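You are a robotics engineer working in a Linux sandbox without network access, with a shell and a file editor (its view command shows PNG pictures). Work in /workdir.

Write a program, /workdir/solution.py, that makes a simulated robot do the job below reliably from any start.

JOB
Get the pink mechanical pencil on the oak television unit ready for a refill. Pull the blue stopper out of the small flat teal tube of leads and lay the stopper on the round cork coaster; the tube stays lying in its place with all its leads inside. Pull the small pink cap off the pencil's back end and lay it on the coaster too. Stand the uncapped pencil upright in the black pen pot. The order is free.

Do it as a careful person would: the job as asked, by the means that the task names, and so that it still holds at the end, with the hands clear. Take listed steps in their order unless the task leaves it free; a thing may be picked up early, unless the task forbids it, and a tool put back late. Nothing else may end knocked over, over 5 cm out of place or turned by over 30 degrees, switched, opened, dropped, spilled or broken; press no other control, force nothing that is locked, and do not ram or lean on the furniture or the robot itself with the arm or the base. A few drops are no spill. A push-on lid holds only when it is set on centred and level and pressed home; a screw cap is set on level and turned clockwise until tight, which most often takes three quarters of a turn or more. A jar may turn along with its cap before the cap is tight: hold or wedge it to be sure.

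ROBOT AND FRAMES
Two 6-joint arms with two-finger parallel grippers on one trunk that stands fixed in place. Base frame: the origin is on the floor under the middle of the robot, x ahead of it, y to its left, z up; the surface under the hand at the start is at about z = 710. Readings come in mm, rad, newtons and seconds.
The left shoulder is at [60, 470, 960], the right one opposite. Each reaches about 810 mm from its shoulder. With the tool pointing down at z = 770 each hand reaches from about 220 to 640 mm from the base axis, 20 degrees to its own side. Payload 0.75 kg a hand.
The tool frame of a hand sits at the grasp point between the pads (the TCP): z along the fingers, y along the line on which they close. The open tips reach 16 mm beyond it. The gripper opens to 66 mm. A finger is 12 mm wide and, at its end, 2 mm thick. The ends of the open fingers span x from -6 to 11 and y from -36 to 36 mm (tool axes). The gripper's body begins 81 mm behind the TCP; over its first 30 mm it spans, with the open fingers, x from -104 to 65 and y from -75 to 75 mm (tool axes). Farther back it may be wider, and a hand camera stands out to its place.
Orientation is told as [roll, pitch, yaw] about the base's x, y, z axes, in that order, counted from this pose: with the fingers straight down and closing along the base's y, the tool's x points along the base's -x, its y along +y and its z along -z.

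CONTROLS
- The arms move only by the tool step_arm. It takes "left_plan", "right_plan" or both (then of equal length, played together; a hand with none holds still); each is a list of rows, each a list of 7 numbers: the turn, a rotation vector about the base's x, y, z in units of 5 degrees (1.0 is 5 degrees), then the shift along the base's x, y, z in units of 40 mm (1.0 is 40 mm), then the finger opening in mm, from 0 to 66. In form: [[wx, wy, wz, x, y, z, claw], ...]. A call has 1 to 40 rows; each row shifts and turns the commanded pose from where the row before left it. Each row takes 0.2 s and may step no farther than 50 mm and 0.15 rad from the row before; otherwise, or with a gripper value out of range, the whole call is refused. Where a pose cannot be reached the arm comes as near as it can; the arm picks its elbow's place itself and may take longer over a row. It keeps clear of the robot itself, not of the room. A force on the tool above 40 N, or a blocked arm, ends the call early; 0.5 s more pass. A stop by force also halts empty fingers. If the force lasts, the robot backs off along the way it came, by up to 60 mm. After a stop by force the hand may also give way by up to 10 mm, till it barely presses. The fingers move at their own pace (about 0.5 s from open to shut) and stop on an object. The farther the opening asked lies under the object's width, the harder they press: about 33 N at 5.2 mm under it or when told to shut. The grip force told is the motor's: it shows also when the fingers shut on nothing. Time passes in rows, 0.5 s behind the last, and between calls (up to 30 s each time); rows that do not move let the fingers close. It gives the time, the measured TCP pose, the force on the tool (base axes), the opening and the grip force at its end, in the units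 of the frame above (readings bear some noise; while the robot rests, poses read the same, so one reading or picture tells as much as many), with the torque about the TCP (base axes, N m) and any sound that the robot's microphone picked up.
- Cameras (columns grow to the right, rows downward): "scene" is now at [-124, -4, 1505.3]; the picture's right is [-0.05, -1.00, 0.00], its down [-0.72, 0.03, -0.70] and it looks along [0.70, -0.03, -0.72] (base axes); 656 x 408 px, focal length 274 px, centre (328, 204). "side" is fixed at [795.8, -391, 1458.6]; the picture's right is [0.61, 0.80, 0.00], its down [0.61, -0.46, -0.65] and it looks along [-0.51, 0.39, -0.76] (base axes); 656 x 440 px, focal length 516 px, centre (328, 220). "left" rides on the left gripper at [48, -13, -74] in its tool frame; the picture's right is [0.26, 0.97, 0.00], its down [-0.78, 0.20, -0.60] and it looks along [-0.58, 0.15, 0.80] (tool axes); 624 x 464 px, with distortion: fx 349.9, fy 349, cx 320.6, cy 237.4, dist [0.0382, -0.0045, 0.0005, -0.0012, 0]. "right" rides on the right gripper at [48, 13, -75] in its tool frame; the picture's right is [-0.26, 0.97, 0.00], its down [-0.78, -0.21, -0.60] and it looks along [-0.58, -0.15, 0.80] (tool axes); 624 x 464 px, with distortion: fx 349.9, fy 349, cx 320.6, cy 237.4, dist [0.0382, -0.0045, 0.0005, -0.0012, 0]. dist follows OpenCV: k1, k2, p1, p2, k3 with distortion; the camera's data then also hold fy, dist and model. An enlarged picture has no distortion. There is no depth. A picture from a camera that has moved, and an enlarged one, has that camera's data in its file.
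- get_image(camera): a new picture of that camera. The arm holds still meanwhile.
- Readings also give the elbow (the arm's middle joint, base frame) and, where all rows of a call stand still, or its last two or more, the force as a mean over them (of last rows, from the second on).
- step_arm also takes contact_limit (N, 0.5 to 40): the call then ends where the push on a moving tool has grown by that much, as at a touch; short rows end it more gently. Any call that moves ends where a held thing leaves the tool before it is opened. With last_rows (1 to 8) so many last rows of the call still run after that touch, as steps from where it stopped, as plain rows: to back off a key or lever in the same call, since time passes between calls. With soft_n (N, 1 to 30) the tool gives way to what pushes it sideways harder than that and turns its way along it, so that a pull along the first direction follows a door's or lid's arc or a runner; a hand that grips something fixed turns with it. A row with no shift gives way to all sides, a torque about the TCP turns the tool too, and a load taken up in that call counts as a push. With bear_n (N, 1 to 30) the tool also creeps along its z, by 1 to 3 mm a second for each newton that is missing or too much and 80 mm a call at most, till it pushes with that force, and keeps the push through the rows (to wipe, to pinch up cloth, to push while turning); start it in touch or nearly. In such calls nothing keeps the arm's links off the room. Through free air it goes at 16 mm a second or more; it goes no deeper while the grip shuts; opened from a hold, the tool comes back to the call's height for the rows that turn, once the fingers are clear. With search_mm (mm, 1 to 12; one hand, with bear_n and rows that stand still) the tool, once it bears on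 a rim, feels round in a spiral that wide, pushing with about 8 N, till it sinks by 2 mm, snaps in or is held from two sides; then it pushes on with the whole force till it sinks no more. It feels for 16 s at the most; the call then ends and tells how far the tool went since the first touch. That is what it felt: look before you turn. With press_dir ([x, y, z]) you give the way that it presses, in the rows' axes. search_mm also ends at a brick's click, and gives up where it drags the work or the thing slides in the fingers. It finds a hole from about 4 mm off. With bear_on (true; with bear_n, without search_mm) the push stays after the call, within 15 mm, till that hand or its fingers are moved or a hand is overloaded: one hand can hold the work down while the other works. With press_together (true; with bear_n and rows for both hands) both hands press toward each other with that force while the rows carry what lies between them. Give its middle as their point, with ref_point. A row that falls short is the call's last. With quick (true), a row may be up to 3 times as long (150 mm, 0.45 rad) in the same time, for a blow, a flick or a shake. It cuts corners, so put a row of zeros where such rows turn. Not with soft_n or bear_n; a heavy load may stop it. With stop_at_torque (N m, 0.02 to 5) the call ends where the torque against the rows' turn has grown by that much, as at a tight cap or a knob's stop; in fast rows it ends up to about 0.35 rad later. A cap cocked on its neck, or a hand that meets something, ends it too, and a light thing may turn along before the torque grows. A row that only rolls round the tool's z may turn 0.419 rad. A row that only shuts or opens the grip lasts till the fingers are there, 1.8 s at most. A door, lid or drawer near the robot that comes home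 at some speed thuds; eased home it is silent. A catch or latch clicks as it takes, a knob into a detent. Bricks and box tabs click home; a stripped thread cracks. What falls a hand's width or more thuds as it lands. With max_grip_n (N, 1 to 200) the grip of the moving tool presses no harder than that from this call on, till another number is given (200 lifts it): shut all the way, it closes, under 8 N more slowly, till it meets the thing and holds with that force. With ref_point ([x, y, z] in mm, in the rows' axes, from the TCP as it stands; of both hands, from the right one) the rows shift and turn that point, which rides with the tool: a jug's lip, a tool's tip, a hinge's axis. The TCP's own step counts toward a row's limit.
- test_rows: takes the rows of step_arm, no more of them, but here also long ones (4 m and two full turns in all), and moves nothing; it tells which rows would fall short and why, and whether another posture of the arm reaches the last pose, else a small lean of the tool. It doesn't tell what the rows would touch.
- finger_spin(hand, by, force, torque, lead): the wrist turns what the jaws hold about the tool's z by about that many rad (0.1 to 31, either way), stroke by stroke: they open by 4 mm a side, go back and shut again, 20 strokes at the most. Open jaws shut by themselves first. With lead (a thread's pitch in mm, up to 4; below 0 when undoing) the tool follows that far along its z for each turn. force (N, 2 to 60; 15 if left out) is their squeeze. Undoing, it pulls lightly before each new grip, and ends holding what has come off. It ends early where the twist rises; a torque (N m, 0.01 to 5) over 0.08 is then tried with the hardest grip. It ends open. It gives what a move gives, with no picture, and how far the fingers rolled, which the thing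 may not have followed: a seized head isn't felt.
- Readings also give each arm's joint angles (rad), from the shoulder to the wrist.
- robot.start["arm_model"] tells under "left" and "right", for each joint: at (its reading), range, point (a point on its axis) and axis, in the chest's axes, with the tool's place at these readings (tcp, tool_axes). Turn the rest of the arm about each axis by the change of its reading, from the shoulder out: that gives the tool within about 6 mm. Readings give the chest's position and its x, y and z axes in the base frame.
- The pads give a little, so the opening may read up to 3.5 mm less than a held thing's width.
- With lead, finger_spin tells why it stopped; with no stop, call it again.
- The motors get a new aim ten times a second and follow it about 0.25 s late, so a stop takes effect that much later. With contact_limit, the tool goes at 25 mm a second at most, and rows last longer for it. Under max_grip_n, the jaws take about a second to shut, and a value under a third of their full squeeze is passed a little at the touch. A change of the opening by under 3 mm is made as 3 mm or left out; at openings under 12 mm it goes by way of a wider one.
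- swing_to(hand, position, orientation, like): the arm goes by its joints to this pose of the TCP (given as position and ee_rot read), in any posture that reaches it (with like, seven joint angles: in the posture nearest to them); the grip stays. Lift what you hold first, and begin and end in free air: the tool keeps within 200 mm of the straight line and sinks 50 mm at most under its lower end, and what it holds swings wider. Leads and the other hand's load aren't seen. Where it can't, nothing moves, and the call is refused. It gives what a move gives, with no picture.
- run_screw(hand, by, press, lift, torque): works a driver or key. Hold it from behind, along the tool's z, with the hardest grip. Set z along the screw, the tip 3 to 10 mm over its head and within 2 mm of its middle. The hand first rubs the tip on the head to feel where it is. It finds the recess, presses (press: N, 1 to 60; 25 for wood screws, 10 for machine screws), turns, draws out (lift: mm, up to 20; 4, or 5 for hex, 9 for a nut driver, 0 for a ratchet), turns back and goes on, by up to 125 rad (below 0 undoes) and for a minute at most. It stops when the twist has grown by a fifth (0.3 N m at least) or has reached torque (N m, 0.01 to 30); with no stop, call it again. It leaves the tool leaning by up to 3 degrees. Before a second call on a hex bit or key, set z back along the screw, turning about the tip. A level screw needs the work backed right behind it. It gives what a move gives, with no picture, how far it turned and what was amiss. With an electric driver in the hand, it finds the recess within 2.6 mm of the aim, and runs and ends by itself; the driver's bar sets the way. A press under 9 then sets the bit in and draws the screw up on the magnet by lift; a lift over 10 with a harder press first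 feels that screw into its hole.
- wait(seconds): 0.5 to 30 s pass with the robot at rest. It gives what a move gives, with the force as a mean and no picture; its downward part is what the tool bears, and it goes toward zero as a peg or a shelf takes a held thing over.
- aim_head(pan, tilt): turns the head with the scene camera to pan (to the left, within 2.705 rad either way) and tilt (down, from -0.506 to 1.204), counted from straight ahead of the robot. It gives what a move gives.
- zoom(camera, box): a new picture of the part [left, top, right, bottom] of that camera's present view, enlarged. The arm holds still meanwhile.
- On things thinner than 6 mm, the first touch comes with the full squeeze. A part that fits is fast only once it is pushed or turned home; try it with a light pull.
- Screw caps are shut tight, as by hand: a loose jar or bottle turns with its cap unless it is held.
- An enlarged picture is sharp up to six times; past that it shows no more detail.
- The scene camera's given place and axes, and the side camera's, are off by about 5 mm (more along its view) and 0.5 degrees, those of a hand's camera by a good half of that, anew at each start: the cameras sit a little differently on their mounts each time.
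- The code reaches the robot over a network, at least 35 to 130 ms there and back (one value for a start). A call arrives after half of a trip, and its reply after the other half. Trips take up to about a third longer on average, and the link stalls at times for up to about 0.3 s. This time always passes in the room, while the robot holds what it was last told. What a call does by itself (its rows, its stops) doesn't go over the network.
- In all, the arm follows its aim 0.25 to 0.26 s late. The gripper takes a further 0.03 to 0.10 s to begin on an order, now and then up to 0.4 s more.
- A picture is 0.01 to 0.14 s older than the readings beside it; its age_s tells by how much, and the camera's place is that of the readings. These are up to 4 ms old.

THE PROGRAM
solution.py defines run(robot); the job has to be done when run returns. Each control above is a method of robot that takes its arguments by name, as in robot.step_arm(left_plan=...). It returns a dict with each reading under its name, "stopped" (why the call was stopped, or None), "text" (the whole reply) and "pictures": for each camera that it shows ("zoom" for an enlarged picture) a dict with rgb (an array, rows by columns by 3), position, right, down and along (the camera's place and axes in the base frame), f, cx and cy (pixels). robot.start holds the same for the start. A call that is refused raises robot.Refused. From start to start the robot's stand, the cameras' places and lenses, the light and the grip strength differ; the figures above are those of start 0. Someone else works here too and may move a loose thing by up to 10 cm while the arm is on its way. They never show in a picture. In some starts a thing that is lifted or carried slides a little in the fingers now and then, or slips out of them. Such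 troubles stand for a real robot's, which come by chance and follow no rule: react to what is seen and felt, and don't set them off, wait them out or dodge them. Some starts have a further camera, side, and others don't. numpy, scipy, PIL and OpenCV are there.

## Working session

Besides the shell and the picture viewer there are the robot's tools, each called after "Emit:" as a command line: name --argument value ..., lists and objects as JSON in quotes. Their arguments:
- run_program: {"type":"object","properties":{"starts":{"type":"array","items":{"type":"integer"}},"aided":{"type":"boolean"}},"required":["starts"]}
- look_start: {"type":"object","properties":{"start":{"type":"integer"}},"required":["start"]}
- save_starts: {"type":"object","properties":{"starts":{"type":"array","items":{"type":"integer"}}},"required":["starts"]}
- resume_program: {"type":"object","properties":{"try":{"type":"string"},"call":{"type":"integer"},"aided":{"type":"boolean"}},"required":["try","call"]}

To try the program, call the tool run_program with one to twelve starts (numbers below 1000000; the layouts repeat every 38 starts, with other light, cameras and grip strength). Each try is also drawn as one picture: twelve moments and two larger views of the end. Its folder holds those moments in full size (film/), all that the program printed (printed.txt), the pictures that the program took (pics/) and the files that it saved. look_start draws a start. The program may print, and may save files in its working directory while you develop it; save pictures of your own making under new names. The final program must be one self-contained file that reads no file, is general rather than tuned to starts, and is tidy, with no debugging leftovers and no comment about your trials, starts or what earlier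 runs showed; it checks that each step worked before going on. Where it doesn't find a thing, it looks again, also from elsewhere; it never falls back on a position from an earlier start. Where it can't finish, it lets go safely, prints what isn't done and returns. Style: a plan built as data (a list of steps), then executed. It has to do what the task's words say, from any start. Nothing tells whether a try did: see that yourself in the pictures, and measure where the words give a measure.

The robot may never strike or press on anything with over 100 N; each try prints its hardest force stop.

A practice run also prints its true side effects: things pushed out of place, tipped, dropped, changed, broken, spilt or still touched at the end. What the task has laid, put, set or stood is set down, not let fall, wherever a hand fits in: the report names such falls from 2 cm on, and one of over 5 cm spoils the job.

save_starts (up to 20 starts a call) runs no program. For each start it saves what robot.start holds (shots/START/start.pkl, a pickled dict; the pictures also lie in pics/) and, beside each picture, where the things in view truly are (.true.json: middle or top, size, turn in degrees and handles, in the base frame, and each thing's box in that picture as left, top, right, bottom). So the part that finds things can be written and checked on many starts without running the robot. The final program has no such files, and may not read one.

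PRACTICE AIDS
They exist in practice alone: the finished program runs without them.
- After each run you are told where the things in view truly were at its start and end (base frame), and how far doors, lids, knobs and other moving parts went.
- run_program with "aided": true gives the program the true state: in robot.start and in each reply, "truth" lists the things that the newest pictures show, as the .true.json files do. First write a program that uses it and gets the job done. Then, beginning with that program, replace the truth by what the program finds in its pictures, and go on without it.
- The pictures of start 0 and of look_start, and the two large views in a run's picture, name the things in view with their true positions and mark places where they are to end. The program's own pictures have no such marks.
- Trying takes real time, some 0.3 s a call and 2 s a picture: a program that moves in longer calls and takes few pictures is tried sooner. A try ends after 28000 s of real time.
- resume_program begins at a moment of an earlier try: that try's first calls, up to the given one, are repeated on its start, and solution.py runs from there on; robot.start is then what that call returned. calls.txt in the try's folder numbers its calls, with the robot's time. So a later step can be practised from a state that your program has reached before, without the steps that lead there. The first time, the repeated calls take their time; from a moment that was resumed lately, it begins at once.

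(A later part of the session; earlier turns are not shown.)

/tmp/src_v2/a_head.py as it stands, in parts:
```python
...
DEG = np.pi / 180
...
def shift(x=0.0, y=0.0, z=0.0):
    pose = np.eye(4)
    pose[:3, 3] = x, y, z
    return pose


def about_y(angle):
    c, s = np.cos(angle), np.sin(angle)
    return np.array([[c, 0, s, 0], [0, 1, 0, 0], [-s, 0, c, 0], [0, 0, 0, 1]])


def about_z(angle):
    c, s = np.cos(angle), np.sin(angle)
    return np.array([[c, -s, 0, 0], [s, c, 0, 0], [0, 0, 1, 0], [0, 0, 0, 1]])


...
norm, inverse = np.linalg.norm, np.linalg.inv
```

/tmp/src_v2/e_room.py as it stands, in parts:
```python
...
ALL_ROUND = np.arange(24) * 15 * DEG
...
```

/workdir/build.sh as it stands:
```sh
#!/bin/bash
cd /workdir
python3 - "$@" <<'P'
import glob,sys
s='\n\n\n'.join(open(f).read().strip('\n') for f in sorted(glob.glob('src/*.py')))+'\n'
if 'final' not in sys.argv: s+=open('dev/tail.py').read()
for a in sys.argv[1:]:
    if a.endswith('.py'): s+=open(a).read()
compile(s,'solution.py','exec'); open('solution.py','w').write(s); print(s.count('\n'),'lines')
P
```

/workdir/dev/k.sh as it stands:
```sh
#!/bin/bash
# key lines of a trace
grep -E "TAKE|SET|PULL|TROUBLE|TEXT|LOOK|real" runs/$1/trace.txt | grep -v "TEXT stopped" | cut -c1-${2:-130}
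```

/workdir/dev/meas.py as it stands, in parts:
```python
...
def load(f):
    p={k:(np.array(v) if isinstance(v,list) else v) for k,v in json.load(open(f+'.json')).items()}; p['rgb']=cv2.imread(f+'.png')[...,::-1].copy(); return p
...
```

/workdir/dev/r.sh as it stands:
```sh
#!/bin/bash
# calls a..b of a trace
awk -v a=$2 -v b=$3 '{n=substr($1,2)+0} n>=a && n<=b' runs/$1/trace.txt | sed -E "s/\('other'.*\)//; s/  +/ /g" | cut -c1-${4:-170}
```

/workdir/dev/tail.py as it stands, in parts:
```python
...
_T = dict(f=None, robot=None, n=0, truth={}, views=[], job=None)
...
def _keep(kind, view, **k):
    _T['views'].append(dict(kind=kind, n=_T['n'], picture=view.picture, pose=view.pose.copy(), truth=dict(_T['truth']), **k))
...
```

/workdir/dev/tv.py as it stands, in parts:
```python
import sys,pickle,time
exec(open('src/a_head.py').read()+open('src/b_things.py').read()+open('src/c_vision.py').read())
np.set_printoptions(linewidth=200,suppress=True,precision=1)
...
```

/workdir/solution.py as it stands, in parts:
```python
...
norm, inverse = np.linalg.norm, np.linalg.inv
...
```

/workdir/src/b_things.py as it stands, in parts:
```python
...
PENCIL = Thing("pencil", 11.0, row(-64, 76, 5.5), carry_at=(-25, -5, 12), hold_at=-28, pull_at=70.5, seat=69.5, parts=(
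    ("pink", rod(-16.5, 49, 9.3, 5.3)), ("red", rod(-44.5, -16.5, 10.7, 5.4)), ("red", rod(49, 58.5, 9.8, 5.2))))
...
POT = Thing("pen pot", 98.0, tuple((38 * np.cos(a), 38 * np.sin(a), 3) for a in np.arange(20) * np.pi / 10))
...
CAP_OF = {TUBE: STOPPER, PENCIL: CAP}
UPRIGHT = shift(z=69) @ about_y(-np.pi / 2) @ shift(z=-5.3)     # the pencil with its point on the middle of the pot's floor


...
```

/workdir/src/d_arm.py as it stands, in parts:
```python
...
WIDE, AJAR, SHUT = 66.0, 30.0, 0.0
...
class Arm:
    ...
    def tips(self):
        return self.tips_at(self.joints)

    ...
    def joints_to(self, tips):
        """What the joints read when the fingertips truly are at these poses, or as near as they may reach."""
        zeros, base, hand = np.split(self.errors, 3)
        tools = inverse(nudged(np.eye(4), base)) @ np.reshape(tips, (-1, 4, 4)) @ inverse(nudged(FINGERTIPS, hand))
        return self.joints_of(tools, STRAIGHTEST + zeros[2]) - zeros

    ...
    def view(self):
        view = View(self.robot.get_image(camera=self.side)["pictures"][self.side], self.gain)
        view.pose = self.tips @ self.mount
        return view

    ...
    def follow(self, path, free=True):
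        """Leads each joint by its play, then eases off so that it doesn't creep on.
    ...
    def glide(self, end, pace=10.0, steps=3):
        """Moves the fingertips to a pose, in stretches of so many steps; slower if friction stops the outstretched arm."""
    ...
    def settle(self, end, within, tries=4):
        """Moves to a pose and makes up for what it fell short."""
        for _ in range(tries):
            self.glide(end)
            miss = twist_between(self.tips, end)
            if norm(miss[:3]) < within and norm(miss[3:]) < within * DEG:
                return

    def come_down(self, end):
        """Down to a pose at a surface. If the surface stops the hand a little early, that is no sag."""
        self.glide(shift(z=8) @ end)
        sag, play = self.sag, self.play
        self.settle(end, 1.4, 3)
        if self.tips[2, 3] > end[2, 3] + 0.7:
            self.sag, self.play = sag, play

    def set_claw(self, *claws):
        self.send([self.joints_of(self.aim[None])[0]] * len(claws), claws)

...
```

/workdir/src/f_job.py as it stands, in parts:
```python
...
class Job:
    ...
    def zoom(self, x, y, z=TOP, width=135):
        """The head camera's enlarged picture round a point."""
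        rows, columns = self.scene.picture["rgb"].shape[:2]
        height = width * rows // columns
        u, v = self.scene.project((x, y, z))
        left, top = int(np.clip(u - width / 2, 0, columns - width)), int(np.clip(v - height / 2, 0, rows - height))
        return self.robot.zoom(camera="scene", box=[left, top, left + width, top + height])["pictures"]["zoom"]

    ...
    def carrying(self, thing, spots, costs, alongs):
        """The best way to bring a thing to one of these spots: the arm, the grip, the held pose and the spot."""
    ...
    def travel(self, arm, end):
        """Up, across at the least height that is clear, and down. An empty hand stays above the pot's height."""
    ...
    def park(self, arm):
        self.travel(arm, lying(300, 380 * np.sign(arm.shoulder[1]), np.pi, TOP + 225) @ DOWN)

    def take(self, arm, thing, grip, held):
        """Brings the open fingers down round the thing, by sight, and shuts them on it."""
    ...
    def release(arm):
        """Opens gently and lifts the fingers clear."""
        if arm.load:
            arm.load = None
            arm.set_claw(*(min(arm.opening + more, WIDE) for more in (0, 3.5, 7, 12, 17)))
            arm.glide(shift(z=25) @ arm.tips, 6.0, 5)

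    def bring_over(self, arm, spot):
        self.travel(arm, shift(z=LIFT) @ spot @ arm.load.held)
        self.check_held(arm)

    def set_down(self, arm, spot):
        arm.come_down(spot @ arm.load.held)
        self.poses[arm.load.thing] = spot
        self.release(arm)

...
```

```bash
cd /workdir; python3 - <<'E'
def sub(f,a,b,n=1):
    s=open(f).read(); assert s.count(a)>=1,(f,a); open(f,'w').write(s.replace(a,b,n))
sub('src/b_things.py',"""UPRIGHT = shift(z=69) @ about_y(-np.pi / 2) @ shift(z=-5.3)     # the pencil with its point on the middle of the pot's floor
""","""ON_ITS_POINT = shift(z=64) @ about_y(-np.pi / 2) @ shift(z=-5.3)
UPRIGHT = shift(z=5) @ ON_ITS_POINT     # the pencil just over the middle of the pot's floor
""")
E
python3 - <<'E'
import pickle,json,glob
K={}
for s in range(38):
    d=pickle.load(open('/workdir/shots/%d/start.pkl'%s,'rb')); t=json.load(open(glob.glob('/workdir/shots/%d/pics/*scene.true.json'%s)[0]))
    t=t if isinstance(t,list) else t.get('things',t)
    p=[x for x in t if x['name']=='pen pot']
    print(s,[round(v) for v in p[0]['centre'][:2]] if p else None,d['left_position'],end='; ')
E
```

```text
0 [590, -150] [337.1, 109.7, 1039.0]; 1 [640, -100] [268.1, 111.5, 1087.9]; 2 [690, -150] [334.1, 117.3, 993.8]; 3 [640, -150] [343.5, 84.1, 1014.4]; 4 [590, -150] [331.9, 123.4, 993.1]; 5 [640, -100] [328.0, 134.6, 1015.6]; 6 [690, -150] [333.1, 121.9, 1032.3]; 7 [640, -150] [281.1, 72.3, 1072.6]; 8 [590, -150] [330.8, 127.2, 1033.8]; 9 [640, -100] [338.0, 106.8, 1018.0]; 10 [690, -150] [283.0, 65.5, 1065.6]; 11 [640, -150] [335.3, 113.8, 993.8]; 12 [590, -150] [332.6, 120.4, 993.0]; 13 [640, -100] [377.3, 180.1, 993.9]; 14 [690, -150] [343.4, 85.7, 993.1]; 15 [640, -150] [278.6, 80.2, 1070.3]; 16 [590, -150] [338.4, 104.6, 1041.9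]; 17 [640, -100] [337.9, 106.3, 993.7]; 18 [690, -150] [345.2, 78.7, 992.4]; 19 [640, -150] [283.3, 61.1, 1059.6]; 20 [590, -150] [277.1, 84.9, 1052.0]; 21 [640, -100] [327.9, 134.4, 1023.1]; 22 [690, -150] [332.8, 120.5, 1018.4]; 23 [640, -150] [344.4, 81.6, 1016.2]; 24 [690, -150] [331.4, 124.6, 1020.6]; 25 [640, -150] [271.7, 102.4, 1058.2]; 26 [690, -150] [283.8, 62.1, 1069.6]; 27 [640, -150] [339.4, 101.9, 993.5]; 28 [640, -150] [283.7, 61.1, 1076.4]; 29 [640, -150] [339.7, 99.6, 993.1]; 30 [640, -150] [332.9, 120.1, 993.2]; 31 [640, -150] [340.0, 98.3, 992.6]; 32 [640, -150] [327.4, 136.2, 993.9]; 33 [640, -150] [328.8, 133.3, 1045.6]; 34 [640, -150] [282.5, 66.3, 1060.6]; 35 [640, -150] [333.2, 119.7, 1040.0]; 36 [640, -150] [275.7, 92.0, 1054.8]; 37 [640, -150] [282.8, 65.8, 1069.5]; 
```

```bash
cd /workdir; cat > dev/x_pot.py <<'E'

_VAR = {109: (0, 0), 123: (-18, -7), 127: (18, 7), 120: (-10, -12), 104: (-24, -4), 84: (10, 12)}
def _pot(job):
    d, th = _VAR[min(_VAR, key=lambda k: abs(k + .5 - job.robot.start['left_position'][1]))]
    print('variant', d, th)
    self, pencil = job, PENCIL
    spots = np.array([self.poses[POT] @ about_z(turn) @ UPRIGHT for turn in ALL_ROUND])
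    arm, grip, held, spot = self.carrying(pencil, spots, np.zeros(len(spots)), (36, 42))
    self.take(arm, pencil, grip, held)
    self.travel(arm, shift(z=POT.height + 20) @ spot @ arm.load.held)
    _keep('hand', arm.view(), guess=spot, found=(arm.tips @ inverse(arm.load.held), 0), parts=PENCIL.parts)
    self.bring_over(arm, spot)
    _keep('hand', arm.view(), guess=spot, found=(arm.tips @ inverse(arm.load.held), 0), parts=PENCIL.parts)
    end = spot @ inverse(UPRIGHT) @ shift(d, 0, 1.5) @ about_y(th * DEG) @ ON_ITS_POINT
    arm.come_down(end @ arm.load.held)
    _keep('hand', arm.view(), guess=spot, found=(arm.tips @ inverse(arm.load.held), 0), parts=PENCIL.parts)
    def show(w):
        self.zoom(*self.poses[POT][:2, 3], 760); t = _T['truth']['mechanical pencil'][1]; p = _T['truth']['pen pot'][1]
        print(w, np.round(np.array(t['centre']) - (*p['centre'][:2], 710), 1), t.get('tilt'), t.get('yaw'), p['centre'])
    print('plan', np.round(end[:3, 3] - self.poses[POT][:3, 3]), np.round((arm.tips @ inverse(arm.load.held) @ shift(z=5.3))[:3, 3] - self.poses[POT][:3, 3], 1))
    show('held')
    self.potted = True; self.poses[PENCIL] = end
    arm.load = None
    for more in (0, 3.5, 7, 12, 17): pass
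    arm.set_claw(*(min(arm.opening + more, WIDE) for more in (0, 3.5, 7, 12, 17)))
    show('open')
    arm.glide(shift(z=25) @ arm.tips, 6.0, 5)
    show('up')
    self.park(arm)
    show('parked')
    self.robot.wait(seconds=20)
    show('later')
def execute(plan, job): _pot(job)
E
./build.sh dev/x_pot.py
```

```text
1282 lines
```

Emit:
run_program --starts '[0,4,8,12,16,20]' --aided true

```text
start 0: the program ran to its end; ended at 156 s after 90 calls; force stops 0; side effects: none; picture: runs/012_start0/film.png
truly, at the start (base frame, mm): lead tube middle [415.0, 120.0, 713.0], turned -90.0 degrees; pink pencil button middle [469.0, -129.0, 715.0], slid to -0.0 (shut 0.0, open 3.0); mechanical pencil middle [470.0, -61.0, 716.0], turned 0.0 degrees; pen pot middle [590.0, -150.0, 759.0], turned -90.0 degrees; lead tube cap middle [380.0, 120.0, 713.0], turned -90.0 degrees; fine pencil lead middle [416.0, 118.0, 712.0], turned -90.0 degrees; coaster middle [560.0, 50.0, 713.0], turned -90.0 degrees; pencil cap middle [469.0, -133.0, 715.0], turned 0.0 degrees
truly, at the end (base frame, mm): lead tube middle [415.0, 120.0, 713.0], turned -90.0 degrees; pink pencil button middle [628.0, -150.0, 819.0], slid to -0.0 (shut 0.0, open 3.0); mechanical pencil middle [589.0, -149.0, 763.0], turned 83.0 degrees; pen pot middle [590.0, -150.0, 759.0], turned -90.0 degrees; lead tube cap middle [380.0, 120.0, 713.0], turned -90.0 degrees; fine pencil lead middle [416.0, 122.0, 712.0], turned -90.0 degrees; fine pencil lead middle [412.0, 120.0, 712.0], turned -90.0 degrees; fine pencil lead middle [415.0, 120.0, 712.0], turned -90.0 degrees; fine pencil lead middle [414.0, 119.0, 712.0], turned -90.0 degrees; fine pencil lead middle [416.0, 118.0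, 712.0], turned -90.0 degrees; pencil cap middle [631.0, -150.0, 822.0], turned 83.0 degrees
truly, parts that move: pink pencil button slides from 0 (shut) to 3 (open) mm: -0 at the start, -0 to -0 on the way, -0 at the end
variant 0 0
plan [ 5. -1. 66.] [ 1.   0.2 67.4]
held [ 0.  1. 65.] 0 83.0 [590.0, -150.0, 759.0]
open [-1.  1. 53.] 35 83.0 [590.0, -150.0, 759.0]
up [-1.  1. 53.] 35 83.0 [590.0, -150.0, 759.0]
parked [-1.  1. 53.] 35 83.0 [590.0, -150.0, 759.0]
later [-1.  1. 53.] 35 83.0 [590.0, -150.0, 759.0]
Not done, or not seen to be done: pull the stopper out of the tube; lay the stopper on the coaster; pull the cap off the pencil; lay the cap on the coaster

start 4: the program ran to its end; ended at 158 s after 93 calls; force stops 0; side effects: none; picture: runs/012_start4/film.png
truly, at the start (base frame, mm): lead tube middle [415.0, 120.0, 713.0], turned -90.0 degrees; pink pencil button middle [469.0, -129.0, 715.0], slid to -0.0 (shut 0.0, open 3.0); mechanical pencil middle [470.0, -61.0, 716.0], turned 0.0 degrees; pen pot middle [590.0, -150.0, 759.0], turned -90.0 degrees; lead tube cap middle [380.0, 120.0, 713.0], turned -90.0 degrees; coaster middle [560.0, 50.0, 713.0], turned -90.0 degrees
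truly, at the end (base frame, mm): lead tube middle [415.0, 120.0, 713.0], turned -90.0 degrees; pink pencil button middle [626.0, -129.0, 819.0], slid to -0.0 (shut 0.0, open 3.0); mechanical pencil middle [592.0, -150.0, 764.0], turned -51.0 degrees; pen pot middle [593.0, -149.0, 759.0], turned -92.0 degrees; lead tube cap middle [380.0, 120.0, 713.0], turned -90.0 degrees; fine pencil lead middle [413.0, 121.0, 712.0], turned -90.0 degrees; fine pencil lead middle [416.0, 122.0, 712.0], turned -90.0 degrees; fine pencil lead middle [415.0, 120.0, 712.0], turned -90.0 degrees; fine pencil lead middle [414.0, 119.0, 712.0], turned -90.0 degrees; fine pencil lead middle [416.0, 118.0, 712.0], turned -90.0 degrees; pencil cap middle [628.0, -128.0, 822.0], turned -51.0 degrees
truly, parts that move: pink pencil button slides from 0 (shut) to 3 (open) mm: -0 at the start, -0 to -0 on the way, -0 at the end
variant -18 -7
plan [-20.   5.  66.] [-24.5  10.3  72.4]
held [-23.   6.  64.] 9 14.0 [593.0, -148.0, 759.0]
open [-1. -1. 54.] 35 -51.0 [593.0, -149.0, 759.0]
up [-1. -1. 54.] 35 -51.0 [593.0, -149.0, 759.0]
parked [-1. -1. 54.] 35 -51.0 [593.0, -149.0, 759.0]
later [-1. -1. 54.] 35 -51.0 [593.0, -149.0, 759.0]
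Not done, or not seen to be done: pull the stopper out of the tube; lay the stopper on the coaster; pull the cap off the pencil; lay the cap on the coaster

start 8: the program ran to its end; ended at 153 s after 93 calls; force stops 0; side effects: none; picture: runs/012_start8/film.png
truly, at the start (base frame, mm): lead tube middle [415.0, 120.0, 713.0], turned -90.0 degrees; pink pencil button middle [469.0, -129.0, 715.0], slid to -0.0 (shut 0.0, open 3.0); mechanical pencil middle [470.0, -61.0, 716.0], turned 0.0 degrees; pen pot middle [590.0, -150.0, 759.0], turned -90.0 degrees; lead tube cap middle [380.0, 120.0, 713.0], turned -90.0 degrees; pencil cap middle [469.0, -133.0, 715.0], turned 0.0 degrees; coaster middle [560.0, 50.0, 713.0], turned -90.0 degrees
truly, at the end (base frame, mm): lead tube middle [415.0, 120.0, 713.0], turned -90.0 degrees; pink pencil button middle [623.0, -160.0, 842.0], slid to -0.0 (shut 0.0, open 3.0); mechanical pencil middle [613.0, -157.0, 774.0], turned 107.0 degrees; pen pot middle [590.0, -149.0, 759.0], turned -89.0 degrees; lead tube cap middle [380.0, 120.0, 713.0], turned -90.0 degrees; fine pencil lead middle [413.0, 121.0, 712.0], turned -90.0 degrees; fine pencil lead middle [416.0, 122.0, 712.0], turned -90.0 degrees; fine pencil lead middle [415.0, 120.0, 712.0], turned -90.0 degrees; fine pencil lead middle [416.0, 118.0, 712.0], turned -90.0 degrees; pencil cap middle [624.0, -161.0, 845.0], turned 107.0 degrees
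truly, parts that move: pink pencil button slides from 0 (shut) to 3 (open) mm: -0 at the start, -0 to -0 on the way, -0 at the end
variant 18 7
plan [30. -8. 64.] [26.  -5.9 67.2]
held [22. -8. 64.] 8 107.0 [590.0, -149.0, 759.0]
open [23. -8. 64.] 9 107.0 [590.0, -149.0, 759.0]
up [23. -8. 64.] 9 107.0 [590.0, -149.0, 759.0]
parked [23. -8. 64.] 9 107.0 [590.0, -149.0, 759.0]
later [23. -8. 64.] 9 107.0 [590.0, -149.0, 759.0]
Not done, or not seen to be done: pull the stopper out of the tube; lay the stopper on the coaster; pull the cap off the pencil; lay the cap on the coaster

start 12: the program ran to its end; ended at 154 s after 92 calls; force stops 0; side effects: none; picture: runs/012_start12/film.png
truly, at the start (base frame, mm): lead tube middle [415.0, 120.0, 713.0], turned -90.0 degrees; pink pencil button middle [469.0, -129.0, 715.0], slid to -0.0 (shut 0.0, open 3.0); mechanical pencil middle [470.0, -61.0, 716.0], turned 0.0 degrees; pen pot middle [590.0, -150.0, 759.0], turned -90.0 degrees; lead tube cap middle [380.0, 120.0, 713.0], turned -90.0 degrees; pencil cap middle [469.0, -133.0, 715.0], turned 0.0 degrees; coaster middle [560.0, 50.0, 713.0], turned -90.0 degrees
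truly, at the end (base frame, mm): lead tube middle [415.0, 120.0, 713.0], turned -90.0 degrees; pink pencil button middle [556.0, -139.0, 840.0], slid to -0.0 (shut 0.0, open 3.0); mechanical pencil middle [569.0, -141.0, 773.0], turned 99.0 degrees; pen pot middle [592.0, -149.0, 759.0], turned -90.0 degrees; pencil cap middle [555.0, -139.0, 844.0], turned 99.0 degrees; lead tube cap middle [380.0, 120.0, 713.0], turned -90.0 degrees; fine pencil lead middle [413.0, 121.0, 712.0], turned -90.0 degrees; fine pencil lead middle [416.0, 122.0, 712.0], turned -90.0 degrees; fine pencil lead middle [412.0, 119.0, 712.0], turned -90.0 degrees; fine pencil lead middle [415.0, 120.0, 712.0], turned -90.0 degrees; fine pencil lead middle [414.0, 119.0, 712.0], turned -90.0 degrees; fine pencil lead middle [416.0, 118.0, 712.0], turned -90.0 degrees
truly, parts that move: pink pencil button slides from 0 (shut) to 3 (open) mm: -0 at the start, -0 to -0 on the way, -0 at the end
variant -10 -12
plan [-18.   5.  65.] [-20.    7.9  72.1]
held [-23.   8.  63.] 12 99.0 [592.0, -149.0, 759.0]
open [-23.   8.  63.] 12 99.0 [592.0, -149.0, 759.0]
up [-23.   8.  63.] 12 99.0 [592.0, -149.0, 759.0]
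parked [-23.   8.  63.] 12 99.0 [592.0, -149.0, 759.0]
later [-23.   8.  63.] 12 99.0 [592.0, -149.0, 759.0]
Not done, or not seen to be done: pull the stopper out of the tube; lay the stopper on the coaster; pull the cap off the pencil; lay the cap on the coaster

start 16: the program ran to its end; ended at 149 s after 91 calls; force stops 0; side effects: none; picture: runs/012_start16/film.png
truly, at the start (base frame, mm): lead tube middle [415.0, 120.0, 713.0], turned -90.0 degrees; pink pencil button middle [469.0, -129.0, 715.0], slid to -0.0 (shut 0.0, open 3.0); mechanical pencil middle [470.0, -61.0, 716.0], turned 0.0 degrees; pen pot middle [590.0, -150.0, 759.0], turned -90.0 degrees; lead tube cap middle [380.0, 120.0, 713.0], turned -90.0 degrees; fine pencil lead middle [416.0, 118.0, 712.0], turned -90.0 degrees; pencil cap middle [469.0, -133.0, 715.0], turned 0.0 degrees; coaster middle [560.0, 50.0, 713.0], turned -90.0 degrees
truly, at the end (base frame, mm): lead tube middle [415.0, 120.0, 713.0], turned -90.0 degrees; pink pencil button middle [556.0, -141.0, 842.0], slid to -0.0 (shut 0.0, open 3.0); mechanical pencil middle [561.0, -141.0, 775.0], turned 77.0 degrees; pen pot middle [589.0, -150.0, 759.0], turned -90.0 degrees; pencil cap middle [556.0, -141.0, 846.0], turned 77.0 degrees; lead tube cap middle [380.0, 120.0, 713.0], turned -90.0 degrees; fine pencil lead middle [413.0, 121.0, 712.0], turned -90.0 degrees; fine pencil lead middle [416.0, 122.0, 712.0], turned -90.0 degrees; fine pencil lead middle [412.0, 119.0, 712.0], turned -90.0 degrees; fine pencil lead middle [415.0, 120.0, 712.0], turned -90.0 degrees; fine pencil lead middle [414.0, 119.0, 712.0], turned -90.0 degrees; fine pencil lead middle [416.0, 118.0,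 712.0], turned -90.0 degrees
truly, parts that move: pink pencil button slides from 0 (shut) to 3 (open) mm: -0 at the start, -0 to -0 on the way, -0 at the end
variant -24 -4
plan [-22.   6.  66.] [-27.    7.8  67.5]
held [-28.   9.  65.] 4 77.0 [589.0, -150.0, 759.0]
open [-28.   9.  65.] 4 77.0 [589.0, -150.0, 759.0]
up [-28.   9.  65.] 4 77.0 [589.0, -150.0, 759.0]
parked [-28.   9.  65.] 4 77.0 [589.0, -150.0, 759.0]
later [-28.   9.  65.] 4 77.0 [589.0, -150.0, 759.0]
Not done, or not seen to be done: pull the stopper out of the tube; lay the stopper on the coaster; pull the cap off the pencil; lay the cap on the coaster

start 20: the program ran to its end; ended at 157 s after 94 calls; force stops 0; side effects: none; picture: runs/012_start20/film.png
truly, at the start (base frame, mm): lead tube middle [415.0, 120.0, 713.0], turned -90.0 degrees; pink pencil button middle [469.0, -129.0, 715.0], slid to -0.0 (shut 0.0, open 3.0); mechanical pencil middle [470.0, -61.0, 716.0], turned 0.0 degrees; pen pot middle [590.0, -150.0, 759.0], turned -90.0 degrees; lead tube cap middle [380.0, 120.0, 713.0], turned -90.0 degrees; coaster middle [560.0, 50.0, 713.0], turned -90.0 degrees
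truly, at the end (base frame, mm): lead tube middle [415.0, 120.0, 713.0], turned -90.0 degrees; pink pencil button middle [631.0, -161.0, 837.0], slid to -0.0 (shut 0.0, open 3.0); mechanical pencil middle [611.0, -154.0, 772.0], turned 91.0 degrees; pen pot middle [593.0, -150.0, 759.0], turned -91.0 degrees; lead tube cap middle [380.0, 120.0, 713.0], turned -90.0 degrees; fine pencil lead middle [413.0, 121.0, 712.0], turned -90.0 degrees; fine pencil lead middle [416.0, 122.0, 712.0], turned -90.0 degrees; fine pencil lead middle [415.0, 120.0, 712.0], turned -90.0 degrees; fine pencil lead middle [414.0, 119.0, 712.0], turned -90.0 degrees; fine pencil lead middle [416.0, 118.0, 712.0], turned -90.0 degrees; pencil cap middle [632.0, -161.0, 841.0], turned 91.0 degrees
truly, parts that move: pink pencil button slides from 0 (shut) to 3 (open) mm: -0 at the start, -0 to -0 on the way, -0 at the end
variant 10 12
plan [28. -7. 63.] [24.9 -5.5 70.1]
held [22. -4. 63.] 13 92.0 [590.0, -150.0, 759.0]
open [18. -4. 62.] 17 91.0 [593.0, -150.0, 759.0]
up [18. -4. 62.] 17 91.0 [593.0, -150.0, 759.0]
parked [18. -4. 62.] 17 91.0 [593.0, -150.0, 759.0]
later [18. -4. 62.] 17 91.0 [593.0, -150.0, 759.0]
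Not done, or not seen to be done: pull the stopper out of the tube; lay the stopper on the coaster; pull the cap off the pencil; lay the cap on the coaster
```

```bash
cd /workdir; python3 - <<'E'
def sub(f,a,b,n=1):
    s=open(f).read(); assert s.count(a)>=1,(f,a); open(f,'w').write(s.replace(a,b,n))
sub('src/b_things.py',"""ON_ITS_POINT = shift(z=64) @ about_y(-np.pi / 2) @ shift(z=-5.3)
UPRIGHT = shift(z=5) @ ON_ITS_POINT     # the pencil just over the middle of the pot's floor
""","""
# The pencil against the pot: on the middle of its floor, and near its wall, where the rim keeps it from falling across.
UPRIGHT = shift(z=66.5) @ about_y(-np.pi / 2) @ shift(z=-5.3)
PROPPED = shift(-18) @ about_y(-5 * DEG) @ UPRIGHT
""")
sub('src/d_arm.py','''    def set_claw(self''','''    def feel_down(self, depth):
        """Lowers the hand in small steps till it lags, as at a touch, and takes the pressure off again."""
        start = self.tips
        for lower in range(3, depth + 1, 3):
            self.follow(self.joints_to(shift(z=-lower) @ start), free=False)
            if self.tips[2, 3] > start[2, 3] - lower + 3.5:
                break
        self.follow([self.joints], free=False)

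    def set_claw(self''')
sub('src/f_job.py','np.zeros(len(spots)), (36, 42))','np.zeros(len(spots)), (50,))')
sub('src/f_job.py','''        self.potted = True
        self.set_down(arm, spot)
''','''        self.potted, self.poses[pencil] = True, spot @ inverse(UPRIGHT) @ PROPPED
        arm.glide(shift(z=50) @ spot @ arm.load.held)
        arm.settle(shift(z=13) @ self.poses[pencil] @ arm.load.held, 2.0)
        arm.feel_down(21)
        self.release(arm)
''')
E
python3 dev/plan.py | grep -E "True|False|TROUBLE|l40|x50"; ./build.sh
```

```text
1263 linesTraceback (most recent call last):
  File "/workdir/dev/plan.py", line 35, in <module>
    J=layout(o); t=time.time(); ok=sim(J); print(o,ok,'%.1fs'%(time.time()-t),'worst %.1f'%J.worst); print('\n'.join(J.out))
                                   ~~~^^^
  File "/workdir/dev/plan.py", line 31, in sim
    execute(PLAN,J); print=p
    ~~~~~~~^^^^^^^^
  File "<string>", line 1175, in execute
  File "<string>", line 1127, in stand_in_pot
  File "<string>", line 565, in glide
  File "<string>", line 551, in follow
  File "<string>", line 537, in send
AttributeError: type object 'R' has no attribute 'step_arm'
```

Emit:
run_program --starts '[40,42,43,44,48,49]' --aided true

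```text
start 40: the program ran to its end; ended at 728 s after 449 calls; force stops 0; side effects: none; picture: runs/013_start40/film.png
truly, at the start (base frame, mm): lead tube middle [515.0, 120.0, 713.0], turned -90.0 degrees; pink pencil button middle [569.0, -129.0, 715.0], slid to -0.0 (shut 0.0, open 3.0); mechanical pencil middle [570.0, -61.0, 716.0], turned 0.0 degrees; pen pot middle [690.0, -150.0, 759.0], turned -90.0 degrees; lead tube cap middle [480.0, 120.0, 713.0], turned -90.0 degrees; coaster middle [660.0, 50.0, 713.0], turned -90.0 degrees
truly, at the end (base frame, mm): lead tube middle [514.0, 120.0, 713.0], turned -91.0 degrees; pink pencil button middle [655.0, -150.0, 842.0], slid to -0.0 (shut 0.0, open 3.0); mechanical pencil middle [664.0, -148.0, 774.0], turned 61.0 degrees; pen pot middle [691.0, -150.0, 759.0], turned -90.0 degrees
truly, parts that move: pink pencil button slides from 0 (shut) to 3 (open) mm: -0 at the start, -0 to -0 on the way, -0 at the end; wood door turns from 0 (shut) to 100 (open) degrees: 0 at the start, 0 to 0 on the way, 0 at the end
Done.

start 42: the program ran to its end; ended at 1047 s after 671 calls; force stops 0; side effects: none; picture: runs/013_start42/film.png
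truly, at the start (base frame, mm): lead tube middle [415.0, 120.0, 713.0], turned -90.0 degrees; pink pencil button middle [469.0, -129.0, 715.0], slid to -0.0 (shut 0.0, open 3.0); mechanical pencil middle [470.0, -61.0, 716.0], turned 0.0 degrees; pen pot middle [590.0, -150.0, 759.0], turned -90.0 degrees; lead tube cap middle [380.0, 120.0, 713.0], turned -90.0 degrees; fine pencil lead middle [416.0, 118.0, 712.0], turned -90.0 degrees; coaster middle [560.0, 50.0, 713.0], turned -90.0 degrees; pencil cap middle [469.0, -133.0, 715.0], turned 0.0 degrees
truly, at the end (base frame, mm): lead tube middle [412.0, 120.0, 713.0], turned -90.0 degrees; pink pencil button middle [556.0, -139.0, 842.0], slid to -0.0 (shut 0.0, open 3.0); mechanical pencil middle [565.0, -140.0, 774.0], turned 98.0 degrees; pen pot middle [590.0, -150.0, 759.0], turned -90.0 degrees; lead tube cap middle [378.0, 120.0, 713.0], turned -90.0 degrees
truly, parts that move: pink pencil button slides from 0 (shut) to 3 (open) mm: -0 at the start, -0 to -0 on the way, -0 at the end
Trying to pull the stopper out of the tube: the stopper won't come off
Trying to pull the stopper out of the tube: the stopper won't come off
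Trying to pull the stopper out of the tube: the stopper won't come off
Trying to pull the stopper out of the tube: the stopper won't come off
Trying to pull the stopper out of the tube: the stopper won't come off
Not done, or not seen to be done: pull the stopper out of the tube; lay the stopper on the coaster

start 43: the program ran to its end; ended at 666 s after 423 calls; force stops 0; side effects: none; picture: runs/013_start43/film.png
truly, at the start (base frame, mm): lead tube middle [465.0, 170.0, 713.0], turned -90.0 degrees; pink pencil button middle [519.0, -79.0, 715.0], slid to -0.0 (shut 0.0, open 3.0); mechanical pencil middle [520.0, -11.0, 716.0], turned 0.0 degrees; pen pot middle [640.0, -100.0, 759.0], turned -90.0 degrees; lead tube cap middle [430.0, 170.0, 713.0], turned -90.0 degrees; fine pencil lead middle [464.0, 169.0, 712.0], turned -90.0 degrees; fine pencil lead middle [466.0, 168.0, 712.0], turned -90.0 degrees; coaster middle [610.0, 100.0, 713.0], turned -90.0 degrees; pencil cap middle [519.0, -83.0, 715.0], turned 0.0 degrees
truly, at the end (base frame, mm): lead tube middle [464.0, 170.0, 713.0], turned -90.0 degrees; pink pencil button middle [606.0, -96.0, 842.0], slid to -0.0 (shut 0.0, open 3.0); mechanical pencil middle [612.0, -96.0, 775.0], turned 67.0 degrees; pen pot middle [640.0, -100.0, 759.0], turned -90.0 degrees
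truly, parts that move: pink pencil button slides from 0 (shut) to 3 (open) mm: -0 at the start, -0 to -0 on the way, -0 at the end; wood door turns from 0 (shut) to 100 (open) degrees: 0 at the start, 0 to 0 on the way, 0 at the end
Done.

start 44: the program ran to its end; ended at 771 s after 486 calls; force stops 0; side effects: none; picture: runs/013_start44/film.png
truly, at the start (base frame, mm): lead tube middle [515.0, 120.0, 713.0], turned -90.0 degrees; pink pencil button middle [569.0, -129.0, 715.0], slid to -0.0 (shut 0.0, open 3.0); mechanical pencil middle [570.0, -61.0, 716.0], turned 0.0 degrees; pen pot middle [690.0, -150.0, 759.0], turned -90.0 degrees; lead tube cap middle [480.0, 120.0, 713.0], turned -90.0 degrees
truly, at the end (base frame, mm): lead tube middle [514.0, 119.0, 713.0], turned -90.0 degrees; pink pencil button middle [653.0, -151.0, 841.0], slid to -0.0 (shut 0.0, open 3.0); mechanical pencil middle [665.0, -148.0, 774.0], turned 27.0 degrees; pen pot middle [691.0, -150.0, 759.0], turned -90.0 degrees
truly, parts that move: pink pencil button slides from 0 (shut) to 3 (open) mm: -0 at the start, -0 to -0 on the way, -0 at the end; wood door turns from 0 (shut) to 100 (open) degrees: 0 at the start, 0 to 0 on the way, 0 at the end
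Trying to pull the stopper out of the tube: stopped in row 1 (right hand): the held thing left the tool; the commanded pose is now the measured one
Done.

start 48: the program ran to its end; ended at 715 s after 452 calls; force stops 0; side effects: none; picture: runs/013_start48/film.png
truly, at the start (base frame, mm): lead tube middle [515.0, 120.0, 713.0], turned -90.0 degrees; pink pencil button middle [569.0, -129.0, 715.0], slid to -0.0 (shut 0.0, open 3.0); mechanical pencil middle [570.0, -61.0, 716.0], turned 0.0 degrees; pen pot middle [690.0, -150.0, 759.0], turned -90.0 degrees; lead tube cap middle [480.0, 120.0, 713.0], turned -90.0 degrees
truly, at the end (base frame, mm): lead tube middle [515.0, 119.0, 713.0], turned -90.0 degrees; pink pencil button middle [654.0, -151.0, 842.0], slid to -0.0 (shut 0.0, open 3.0); mechanical pencil middle [662.0, -149.0, 774.0], turned 60.0 degrees; pen pot middle [690.0, -150.0, 759.0], turned -90.0 degrees
truly, parts that move: pink pencil button slides from 0 (shut) to 3 (open) mm: -0 at the start, -0 to -0 on the way, -0 at the end; wood door turns from 0 (shut) to 100 (open) degrees: 0 at the start, 0 to 0 on the way, 0 at the end
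Done.

start 49: the program ran to its end; ended at 675 s after 434 calls; force stops 0; side effects: none; picture: runs/013_start49/film.png
truly, at the start (base frame, mm): lead tube middle [465.0, 120.0, 713.0], turned -90.0 degrees; pink pencil button middle [519.0, -129.0, 715.0], slid to -0.0 (shut 0.0, open 3.0); mechanical pencil middle [520.0, -61.0, 716.0], turned 0.0 degrees; pen pot middle [640.0, -150.0, 759.0], turned -90.0 degrees; lead tube cap middle [430.0, 120.0, 713.0], turned -90.0 degrees; coaster middle [610.0, 50.0, 713.0], turned -90.0 degrees
truly, at the end (base frame, mm): lead tube middle [464.0, 120.0, 713.0], turned -90.0 degrees; pink pencil button middle [602.0, -151.0, 840.0], slid to -0.0 (shut 0.0, open 3.0); mechanical pencil middle [615.0, -149.0, 774.0], turned 48.0 degrees; pen pot middle [640.0, -150.0, 759.0], turned -90.0 degrees
truly, parts that move: pink pencil button slides from 0 (shut) to 3 (open) mm: -0 at the start, -0 to -0 on the way, -0 at the end; wood door turns from 0 (shut) to 100 (open) degrees: 0 at the start, 0 to 0 on the way, 0 at the end
Done.
```

```bash
cd /workdir; dev/k.sh 013_start42 | grep -E "PULL|TROUBLE" | head -3; n=$(grep -m1 PULL runs/013_start42/trace.txt | cut -d' ' -f1 | tr -d '#'); dev/r.sh 013_start42 $((n-4)) $((n+21)) 150; for s in 40 43 44 48 49; do echo $s; grep -B2 -A1 -m1 "heard: pop" runs/013_start$s/trace.txt | grep pull | cut -c1-150 | sed -E 's/  +/ /g' | tail -2; done
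```

```text
#99 PULL lead tube 0.13 0.95
#119 TROUBLE the stopper won't come off
#176 PULL lead tube 0.12 0.96
#95 r n1 F (406.1,99.1,715.9,40.0°) miss [-0. 1.8 2.6] [ 0.5 -0.1 0.3]° sag [ 2 13 -2 28 35 -28] w20 F [0 1 0] o 29.9 t153
#96 r n1 F (406.8,97.8,715.9,39.7°) miss [0.8 0.5 2.6] [ 0.1 -0.2 -0.2]° sag [ 3 9 -3 20 38 -19] w20 F [-1 -4 2] o 29.9 t154
#97 r n1 F (406.7,98.5,715.9,40.0°) miss [0.6 1.2 2.6] [ 0.3 -0.3 0. ]° sag [ 3 6 -3 13 35 -14] w20 F [-1 -3 3] o 30.3 t156
#98 locate 0.66 (437.6,123.5,710.0,-140.1°) moved (0.0,0.1,0.0,-0.0°)
#99 claw r [18. 14. 10. 0. 0.] -> 10.9 33.0 (407.1,97.9,715.7,39.7°)
#99 PULL lead tube 0.13 0.95
#100 pull (457.2,138.5,715.1,-140.1°) [ 4 -3 6] o11.1 (407.1,98.0,715.7,39.7°) [2 4 3] o10.9 d64.4
#101 pull (457.4,138.6,715.1,-140.0°) [ 5 -7 5] o11.1 (407.3,98.0,715.7,39.8°) [2 2 3] o10.9 d64.4
#102 pull (458.4,138.7,715.0,-139.8°) [ 2 -7 5] o11.1 (408.7,97.7,716.1,39.7°) [3 2 2] o10.9 d64.5
#103 pull (458.5,138.8,715.1,-139.8°) [-6 -4 5] o11.1 (408.9,97.7,716.2,39.9°) [2 2 2] o10.9 d64.4
#104 pull (458.9,139.0,715.1,-139.6°) [-2 -8 5] o11.1 (409.3,97.9,716.3,39.9°) [3 3 1] o10.9 d64.4
#105 pull (459.3,139.4,715.0,-139.2°) [-6 -8 6] o11.1 (409.9,97.8,716.6,39.9°) [4 2 1] o10.9 d64.6
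#106 pull (460.0,139.8,715.2,-139.0°) [-8 -9 5] o11.1 (410.9,98.0,717.2,39.9°) [4 2 0] o10.9 d64.5
#107 pull (460.0,140.2,715.3,-138.7°) [-12 -9 4] o11.1 (411.0,98.3,717.3,39.9°) [5 3 0] o10.9 d64.5
#108 pull (460.6,140.7,715.5,-138.4°) [-13 -10 4] o11.1 (412.0,98.6,717.5,39.9°) [5 3 0] o10.9 d64.3
#109 pull (460.9,141.0,715.6,-138.3°) [ -3 -17 4] o11.1 (412.4,98.7,717.7,39.9°) [6 4 1] o10.9 d64.3
#110 pull (461.5,141.7,715.6,-138.0°) [ -5 -18 5] o11.1 (413.1,98.7,718.2,39.9°) [ 6 6 -1] o10.9 d64.7
#111 pull (461.7,141.9,715.6,-137.7°) [ -5 -20 4] o11.1 (413.6,98.8,718.5,39.9°) [ 6 5 -1] o10.9 d64.6
#112 pull (461.8,141.9,715.6,-137.6°) [-16 -17 5] o11.1 (413.4,98.9,718.8,39.9°) [ 8 6 -3] o10.9 d64.8
#113 pull (461.8,142.2,715.5,-137.5°) [ -7 -22 3] o11.1 (413.7,99.0,719.0,39.9°) [ 8 6 -2] o10.9 d64.7
#114 pull (461.9,142.5,715.4,-137.4°) [-10 -23 4] o11.1 (413.8,99.1,719.2,39.8°) [ 8 7 -2] o10.9 d64.8
#115 pull (461.8,142.8,715.7,-137.2°) [-31 -13 6] o11.1 (414.0,99.3,719.4,39.8°) [ 8 8 -2] o10.9 d64.7
#116 pull (461.9,143.0,715.8,-137.2°) [-24 -18 4] o11.1 (414.0,99.4,719.6,39.8°) [ 9 8 -4] o10.9 d64.8
#117 pull (462.0,143.1,715.8,-137.1°) [-26 -18 6] o11.1 (414.1,99.6,719.7,39.8°) [ 8 8 -3] o10.9 d64.8
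#118 pull (462.2,143.5,715.8,-137.1°) [-20 -25 5] o11.1 (414.2,99.7,719.8,39.8°) [ 9 8 -3] o10.9 d65.0
#119 pull (460.5,141.3,714.9,-139.2°) [-6 7 9] o11.1 (411.3,99.2,718.5,39.5°) [ 5 7 -2] o10.9 d64.7
#119 TROUBLE the stopper won't come off
#120 claw r [10.9 14.4 17.9 22.9 27.9] -> 27.5 0.0 (410.5,100.0,718.7,39.5°)
40
#109 pull (451.8,146.1,715.7,-133.5°) [-10 -10 4] o11.0 (408.1,100.5,717.7,44.6°) [ 2 -2 -2] o11.0 d63.2
#110 pull (468.0,167.7,713.9,-131.3°) [ 0 -1 3] o11.2 (404.5,100.5,716.7,44.6°) [ 0 -1 2] o11.0 d92.5
43
#105 pull (452.1,147.6,713.9,-134.0°) [ -9 -12 0] o11.2 (407.0,101.0,716.3,44.1°) [ 6 5 -1] o10.8 d64.8
#106 pull (469.9,172.4,712.7,-131.5°) [-1 -1 0] o11.2 (404.3,101.6,715.9,44.0°) [-1 -1 0] o10.8 d96.5
44
#156 pull (450.7,118.9,715.1,-132.2°) [-15 -6 2] o11.0 (407.5,71.2,715.5,45.7°) [ 3 3 -2] o10.9 d64.4
#157 pull (468.2,140.6,713.8,-130.1°) [-1 3 0] o11.0 (406.8,71.6,715.7,45.7°) [ 2 2 -1] o10.9 d92.4
48
#118 pull (450.7,147.0,715.6,-133.2°) [-21 -6 5] o11.1 (406.9,99.5,719.3,45.8°) [ 8 10 -3] o10.9 d64.6
#119 pull (466.7,168.5,714.1,-131.0°) [-6 1 4] o11.1 (404.8,99.0,718.3,45.7°) [4 6 0] o10.9 d93.1
49
#107 pull (445.2,144.7,711.4,-137.1°) [-22 -3 3] o10.9 (398.5,100.6,715.2,41.3°) [ 5 6 -3] o10.9 d64.1
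#108 pull (462.3,165.7,710.8,-135.1°) [ 6 -5 0] o10.9 (397.5,100.5,714.9,41.2°) [ 3 5 -2] o10.9 d91.9
```

```bash
cd /workdir; sed -n 99,101p runs/013_start42/calls.txt | cut -c1-200; cat > /tmp/x_head.py <<'E'
import numpy as np
np.set_printoptions(precision=1, suppress=True)
class X:
    def __init__(s, robot): s.r = robot; s.d = robot.start; s.cmd = np.array(s.d['left_position'], float); s.w = 0
    def show(s, w):
        d = s.d; L, R = np.array(d['left_position']), np.array(d['right_position'])
        print(w, L, np.round(d['left_contact_force']).astype(int), '|', R, np.round(d['right_contact_force']).astype(int), 'd%.1f' % np.linalg.norm(L - R), d['left_opening'], d['right_opening'], (d.get('stopped') or '')[:70], 'POP' if 'pop' in d.get('text', '') else '')
        return 'pop' in d.get('text', '') or bool(d.get('stopped'))
    def go(s, w, l=None, r=None, **k):
        a = {n: [[*np.array(v[3:] or (0, 0, 0), float) / np.radians(5), *np.array(v[:3]) / 40, 0.0] for v in p] for n, p in (('left_plan', l), ('right_plan', r)) if p}
        a = {n: [[float(x) for x in row] for row in p] for n, p in a.items()}
        s.d = s.r.step_arm(**a, **k); return s.show(w)
    def swing(s, mm):
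        rel = s.cmd[:2] - (60, 470); a = mm / np.linalg.norm(rel); c, n = np.cos(a), np.sin(a)
        d = np.array([c * rel[0] - n * rel[1], n * rel[0] + c * rel[1]]) - rel; s.cmd[:2] += d; s.w += mm
        return (d[0], d[1], 0, 0, 0, a)
E
cat /tmp/x_head.py - > solution.py <<'E'
def run(robot):
    x = X(robot); x.show('start')
    x.go('lift', l=[(0,0,6)]*4, r=[(0,0,6)]*4)
    x.go('ease', l=[(0,0,-6)], r=[(0,0,-6)])
    for i in range(30):
        if x.go('w%d' % (x.w + (8 if i < 5 else 4)), l=[x.swing(8 if i < 5 else 4)]): break
E
```

```text
99 158.4 s step_arm
100 159.2 s step_arm
101 160.0 s step_arm
```

Emit:
resume_program --try "013_start42" --call 99 --aided true

```text
start 42: the program ran to its end; ended at 174 s after 18 calls; force stops 0; side effects: lead tube is still touched; lead tube/cap is still touched; picture: runs/014_start42/film.png
truly, at the start (base frame, mm): lead tube middle [415.0, 120.0, 713.0], turned -90.0 degrees; pink pencil button middle [469.0, -129.0, 715.0], slid to -0.0 (shut 0.0, open 3.0); mechanical pencil middle [470.0, -61.0, 716.0], turned 0.0 degrees; pen pot middle [590.0, -150.0, 759.0], turned -90.0 degrees; lead tube cap middle [380.0, 120.0, 713.0], turned -90.0 degrees; fine pencil lead middle [416.0, 118.0, 712.0], turned -90.0 degrees; coaster middle [560.0, 50.0, 713.0], turned -90.0 degrees; pencil cap middle [469.0, -133.0, 715.0], turned 0.0 degrees
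truly, at the end (base frame, mm): lead tube middle [420.0, 120.0, 725.0], turned -46.0 degrees; pink pencil button middle [469.0, -129.0, 715.0], slid to -0.0 (shut 0.0, open 3.0); mechanical pencil middle [470.0, -61.0, 716.0], turned 0.0 degrees; pen pot middle [590.0, -150.0, 759.0], turned -90.0 degrees; lead tube cap middle [396.0, 96.0, 727.0], turned -46.0 degrees; fine pencil lead middle [420.0, 123.0, 724.0], turned -46.0 degrees; fine pencil lead middle [423.0, 120.0, 724.0], turned -46.0 degrees; fine pencil lead middle [420.0, 121.0, 724.0], turned -46.0 degrees; fine pencil lead middle [421.0, 119.0, 724.0], turned -46.0 degrees; fine pencil lead middle [418.0, 120.0, 724.0], turned -46.0 degrees; fine pencil lead middle [418.0, 118.0, 724.0], turned -46.0 degrees; coaster middle [560.0, 50.0, 713.0], turned -90.0 degrees; pencil cap middle [469.0, -133.0, 715.0], turned 0.0 degrees; paper sheet middle [730.0, -54.0, 710.0], its own corners [[621.0, 91.0, 710.0], [629.0, -206.0, 710.0], [838.0, -200.0, 710.0], [831.0, 97.0, 710.0]], 100% lying open
truly, parts that move: pink pencil button slides from 0 (shut) to 3 (open) mm: -0 at the start, -0 to -0 on the way, -0 at the end
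start [448.  140.5 728.3] [-2  2  6] | [383.1  85.4 724.8] [2 3 3] d85.2 11.1 10.9  
lift [442.8 140.2 733.9] [ 17 -14 -11] | [378.   85.1 730.8] [ 10  24 -11] d85.1 11.1 10.9  
ease [442.8 140.2 734.3] [ 6 -5 -3] | [378.   85.1 731.3] [ 6 18 -6] d85.1 11.1 10.9  
w8 [443.9 140.2 733.9] [ 12 -13  -4] | [378.9  84.9 731.7] [ 7 15 -6] d85.4 11.1 10.9  
w16 [445.2 141.  734.2] [  8 -15  -5] | [380.3  84.8 732.3] [ 8 14 -7] d85.9 11.1 10.9  
w24 [445.6 141.9 734.8] [ -3 -13  -4] | [381.5  85.1 732.7] [ 8 15 -7] d85.7 11.1 10.9  
w32 [445.6 143.3 735.2] [ -8 -14  -3] | [381.9  85.7 733.8] [ 8 15 -8] d85.9 11.1 10.9  
w40 [446.8 144.3 736. ] [-13 -14  -2] | [383.7  85.4 735. ] [10 15 -7] d86.3 11.1 10.9  
w44 [447.5 144.7 736.2] [ -7 -19  -2] | [384.7  85.4 735.7] [10 14 -9] d86.4 11.1 10.9  
w48 [448.4 144.7 736.9] [ -5 -22  -2] | [385.6  85.6 736. ] [10 15 -8] d86.2 11.1 10.9  
w52 [448.6 144.9 737.1] [-10 -22  -2] | [385.9  85.7 736.4] [11 16 -8] d86.2 11.1 10.9  
w56 [448.6 145.2 737.3] [-19 -18  -1] | [385.7  85.7 736.8] [11 15 -8] d86.6 11.1 10.9  
w60 [448.9 145.3 737. ] [ -3 -28  -2] | [386.1  85.7 737.2] [11 16 -8] d86.6 11.1 10.9  
w64 [449.  145.5 737.2] [-14 -24   0] | [386.1  86.  737.5] [12 16 -8] d86.6 11.1 10.9  
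w68 [449.1 145.7 737.4] [-18 -24  -2] | [386.2  86.2 737.8] [11 17 -8] d86.6 11.1 10.9  
w72 [449.2 145.8 737.7] [-21 -24   0] | [386.2  86.4 738.2] [11 17 -8] d86.6 11.1 10.9  
w76 [449.8 146.1 737.2] [ -1 -36  -2] | [386.6  86.3 738.4] [12 17 -8] d87.0 11.1 10.9  
w80 [449.9 146.3 737.3] [-17 -30  -1] | [386.6  86.4 738.7] [12 17 -8] d87.2 11.1 10.9  
w84 [449.8 146.2 737.9] [ 8 -4  0] | [387.3  86.6 739. ] [-2 -5  0] d86.4 11.1 10.9 stopped in row 1 (left hand): the arm was blocked; the commanded pose
```

```bash
cd /workdir; python3 - <<'E'
import glob,re
for f in sorted(glob.glob('runs/01[013]_*/trace.txt')):
    out=[];cur=None
    for l in open(f):
        if ' PULL ' in l: cur=[l.split()[2],int(l.split()[0][1:]),None]
        elif cur and '   pull' in l: cur[2]=re.findall(r'\[[^\]]*\]',l)
        elif cur and ('heard: pop' in l or 'TROUBLE' in l):
            out.append('%s %dmm %s%s'%(cur[0],4*(int(l.split()[0][1:])-cur[1]),'' if 'pop' in l else 'NO ',re.sub(' +',' ',''.join(cur[2] or [])))); cur=None
    print(f[5:-10],' | '.join(out[:1]+out[-1:]))
E
```

```text
010_start0 lead 28mm  | lead 28mm 
010_start2 lead 36mm NO  | lead 40mm NO 
010_start4 
010_start6 pencil 20mm  | pencil 20mm 
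011_start40 lead 32mm [ 1 -15 1][ 8 12 0] | pencil 28mm [ 2 -8 -3][ 7 16 -2]
011_start41 lead 40mm [-17 -8 4][6 7 0] | pencil 28mm [-2 -5 0][ 0 12 -1]
011_start42 lead 84mm NO [-15 -29 4][10 10 -4] | pencil 24mm [-2 -4 0][ 4 14 -5]
011_start43 lead 80mm NO [-12 -31 1][ 8 9 -5] | lead 36mm [ -6 -14 0][ 3 0 -2]
011_start44 lead 36mm [-20 -3 2][ 6 6 -3] | pencil 20mm [ 3 -7 0][13 15 0]
011_start45 lead 44mm [ -4 -15 1][ 6 6 -3] | pencil 24mm [-2 -3 -1][ 4 13 0]
013_start40 lead 36mm [-10 -10 4][ 2 -2 -2] | pencil 28mm [ 1 -4 -2][ 7 16 -3]
013_start42 lead 80mm NO [-6 7 9][ 5 7 -2] | pencil 20mm [ 0 -5 2][-6 5 -4]
013_start43 lead 36mm [ -9 -12 0][ 6 5 -1] | pencil 28mm [ 1 -7 0][-9 6 -1]
013_start44 lead 4mm NO  | pencil 20mm [ 3 -7 -2][-4 5 1]
013_start48 lead 40mm [-21 -6 5][ 8 10 -3] | pencil 16mm [-2 -1 2][-3 4 -2]
013_start49 lead 36mm [-22 -3 3][ 5 6 -3] | pencil 28mm [-1 -3 -2][-4 9 0]
```

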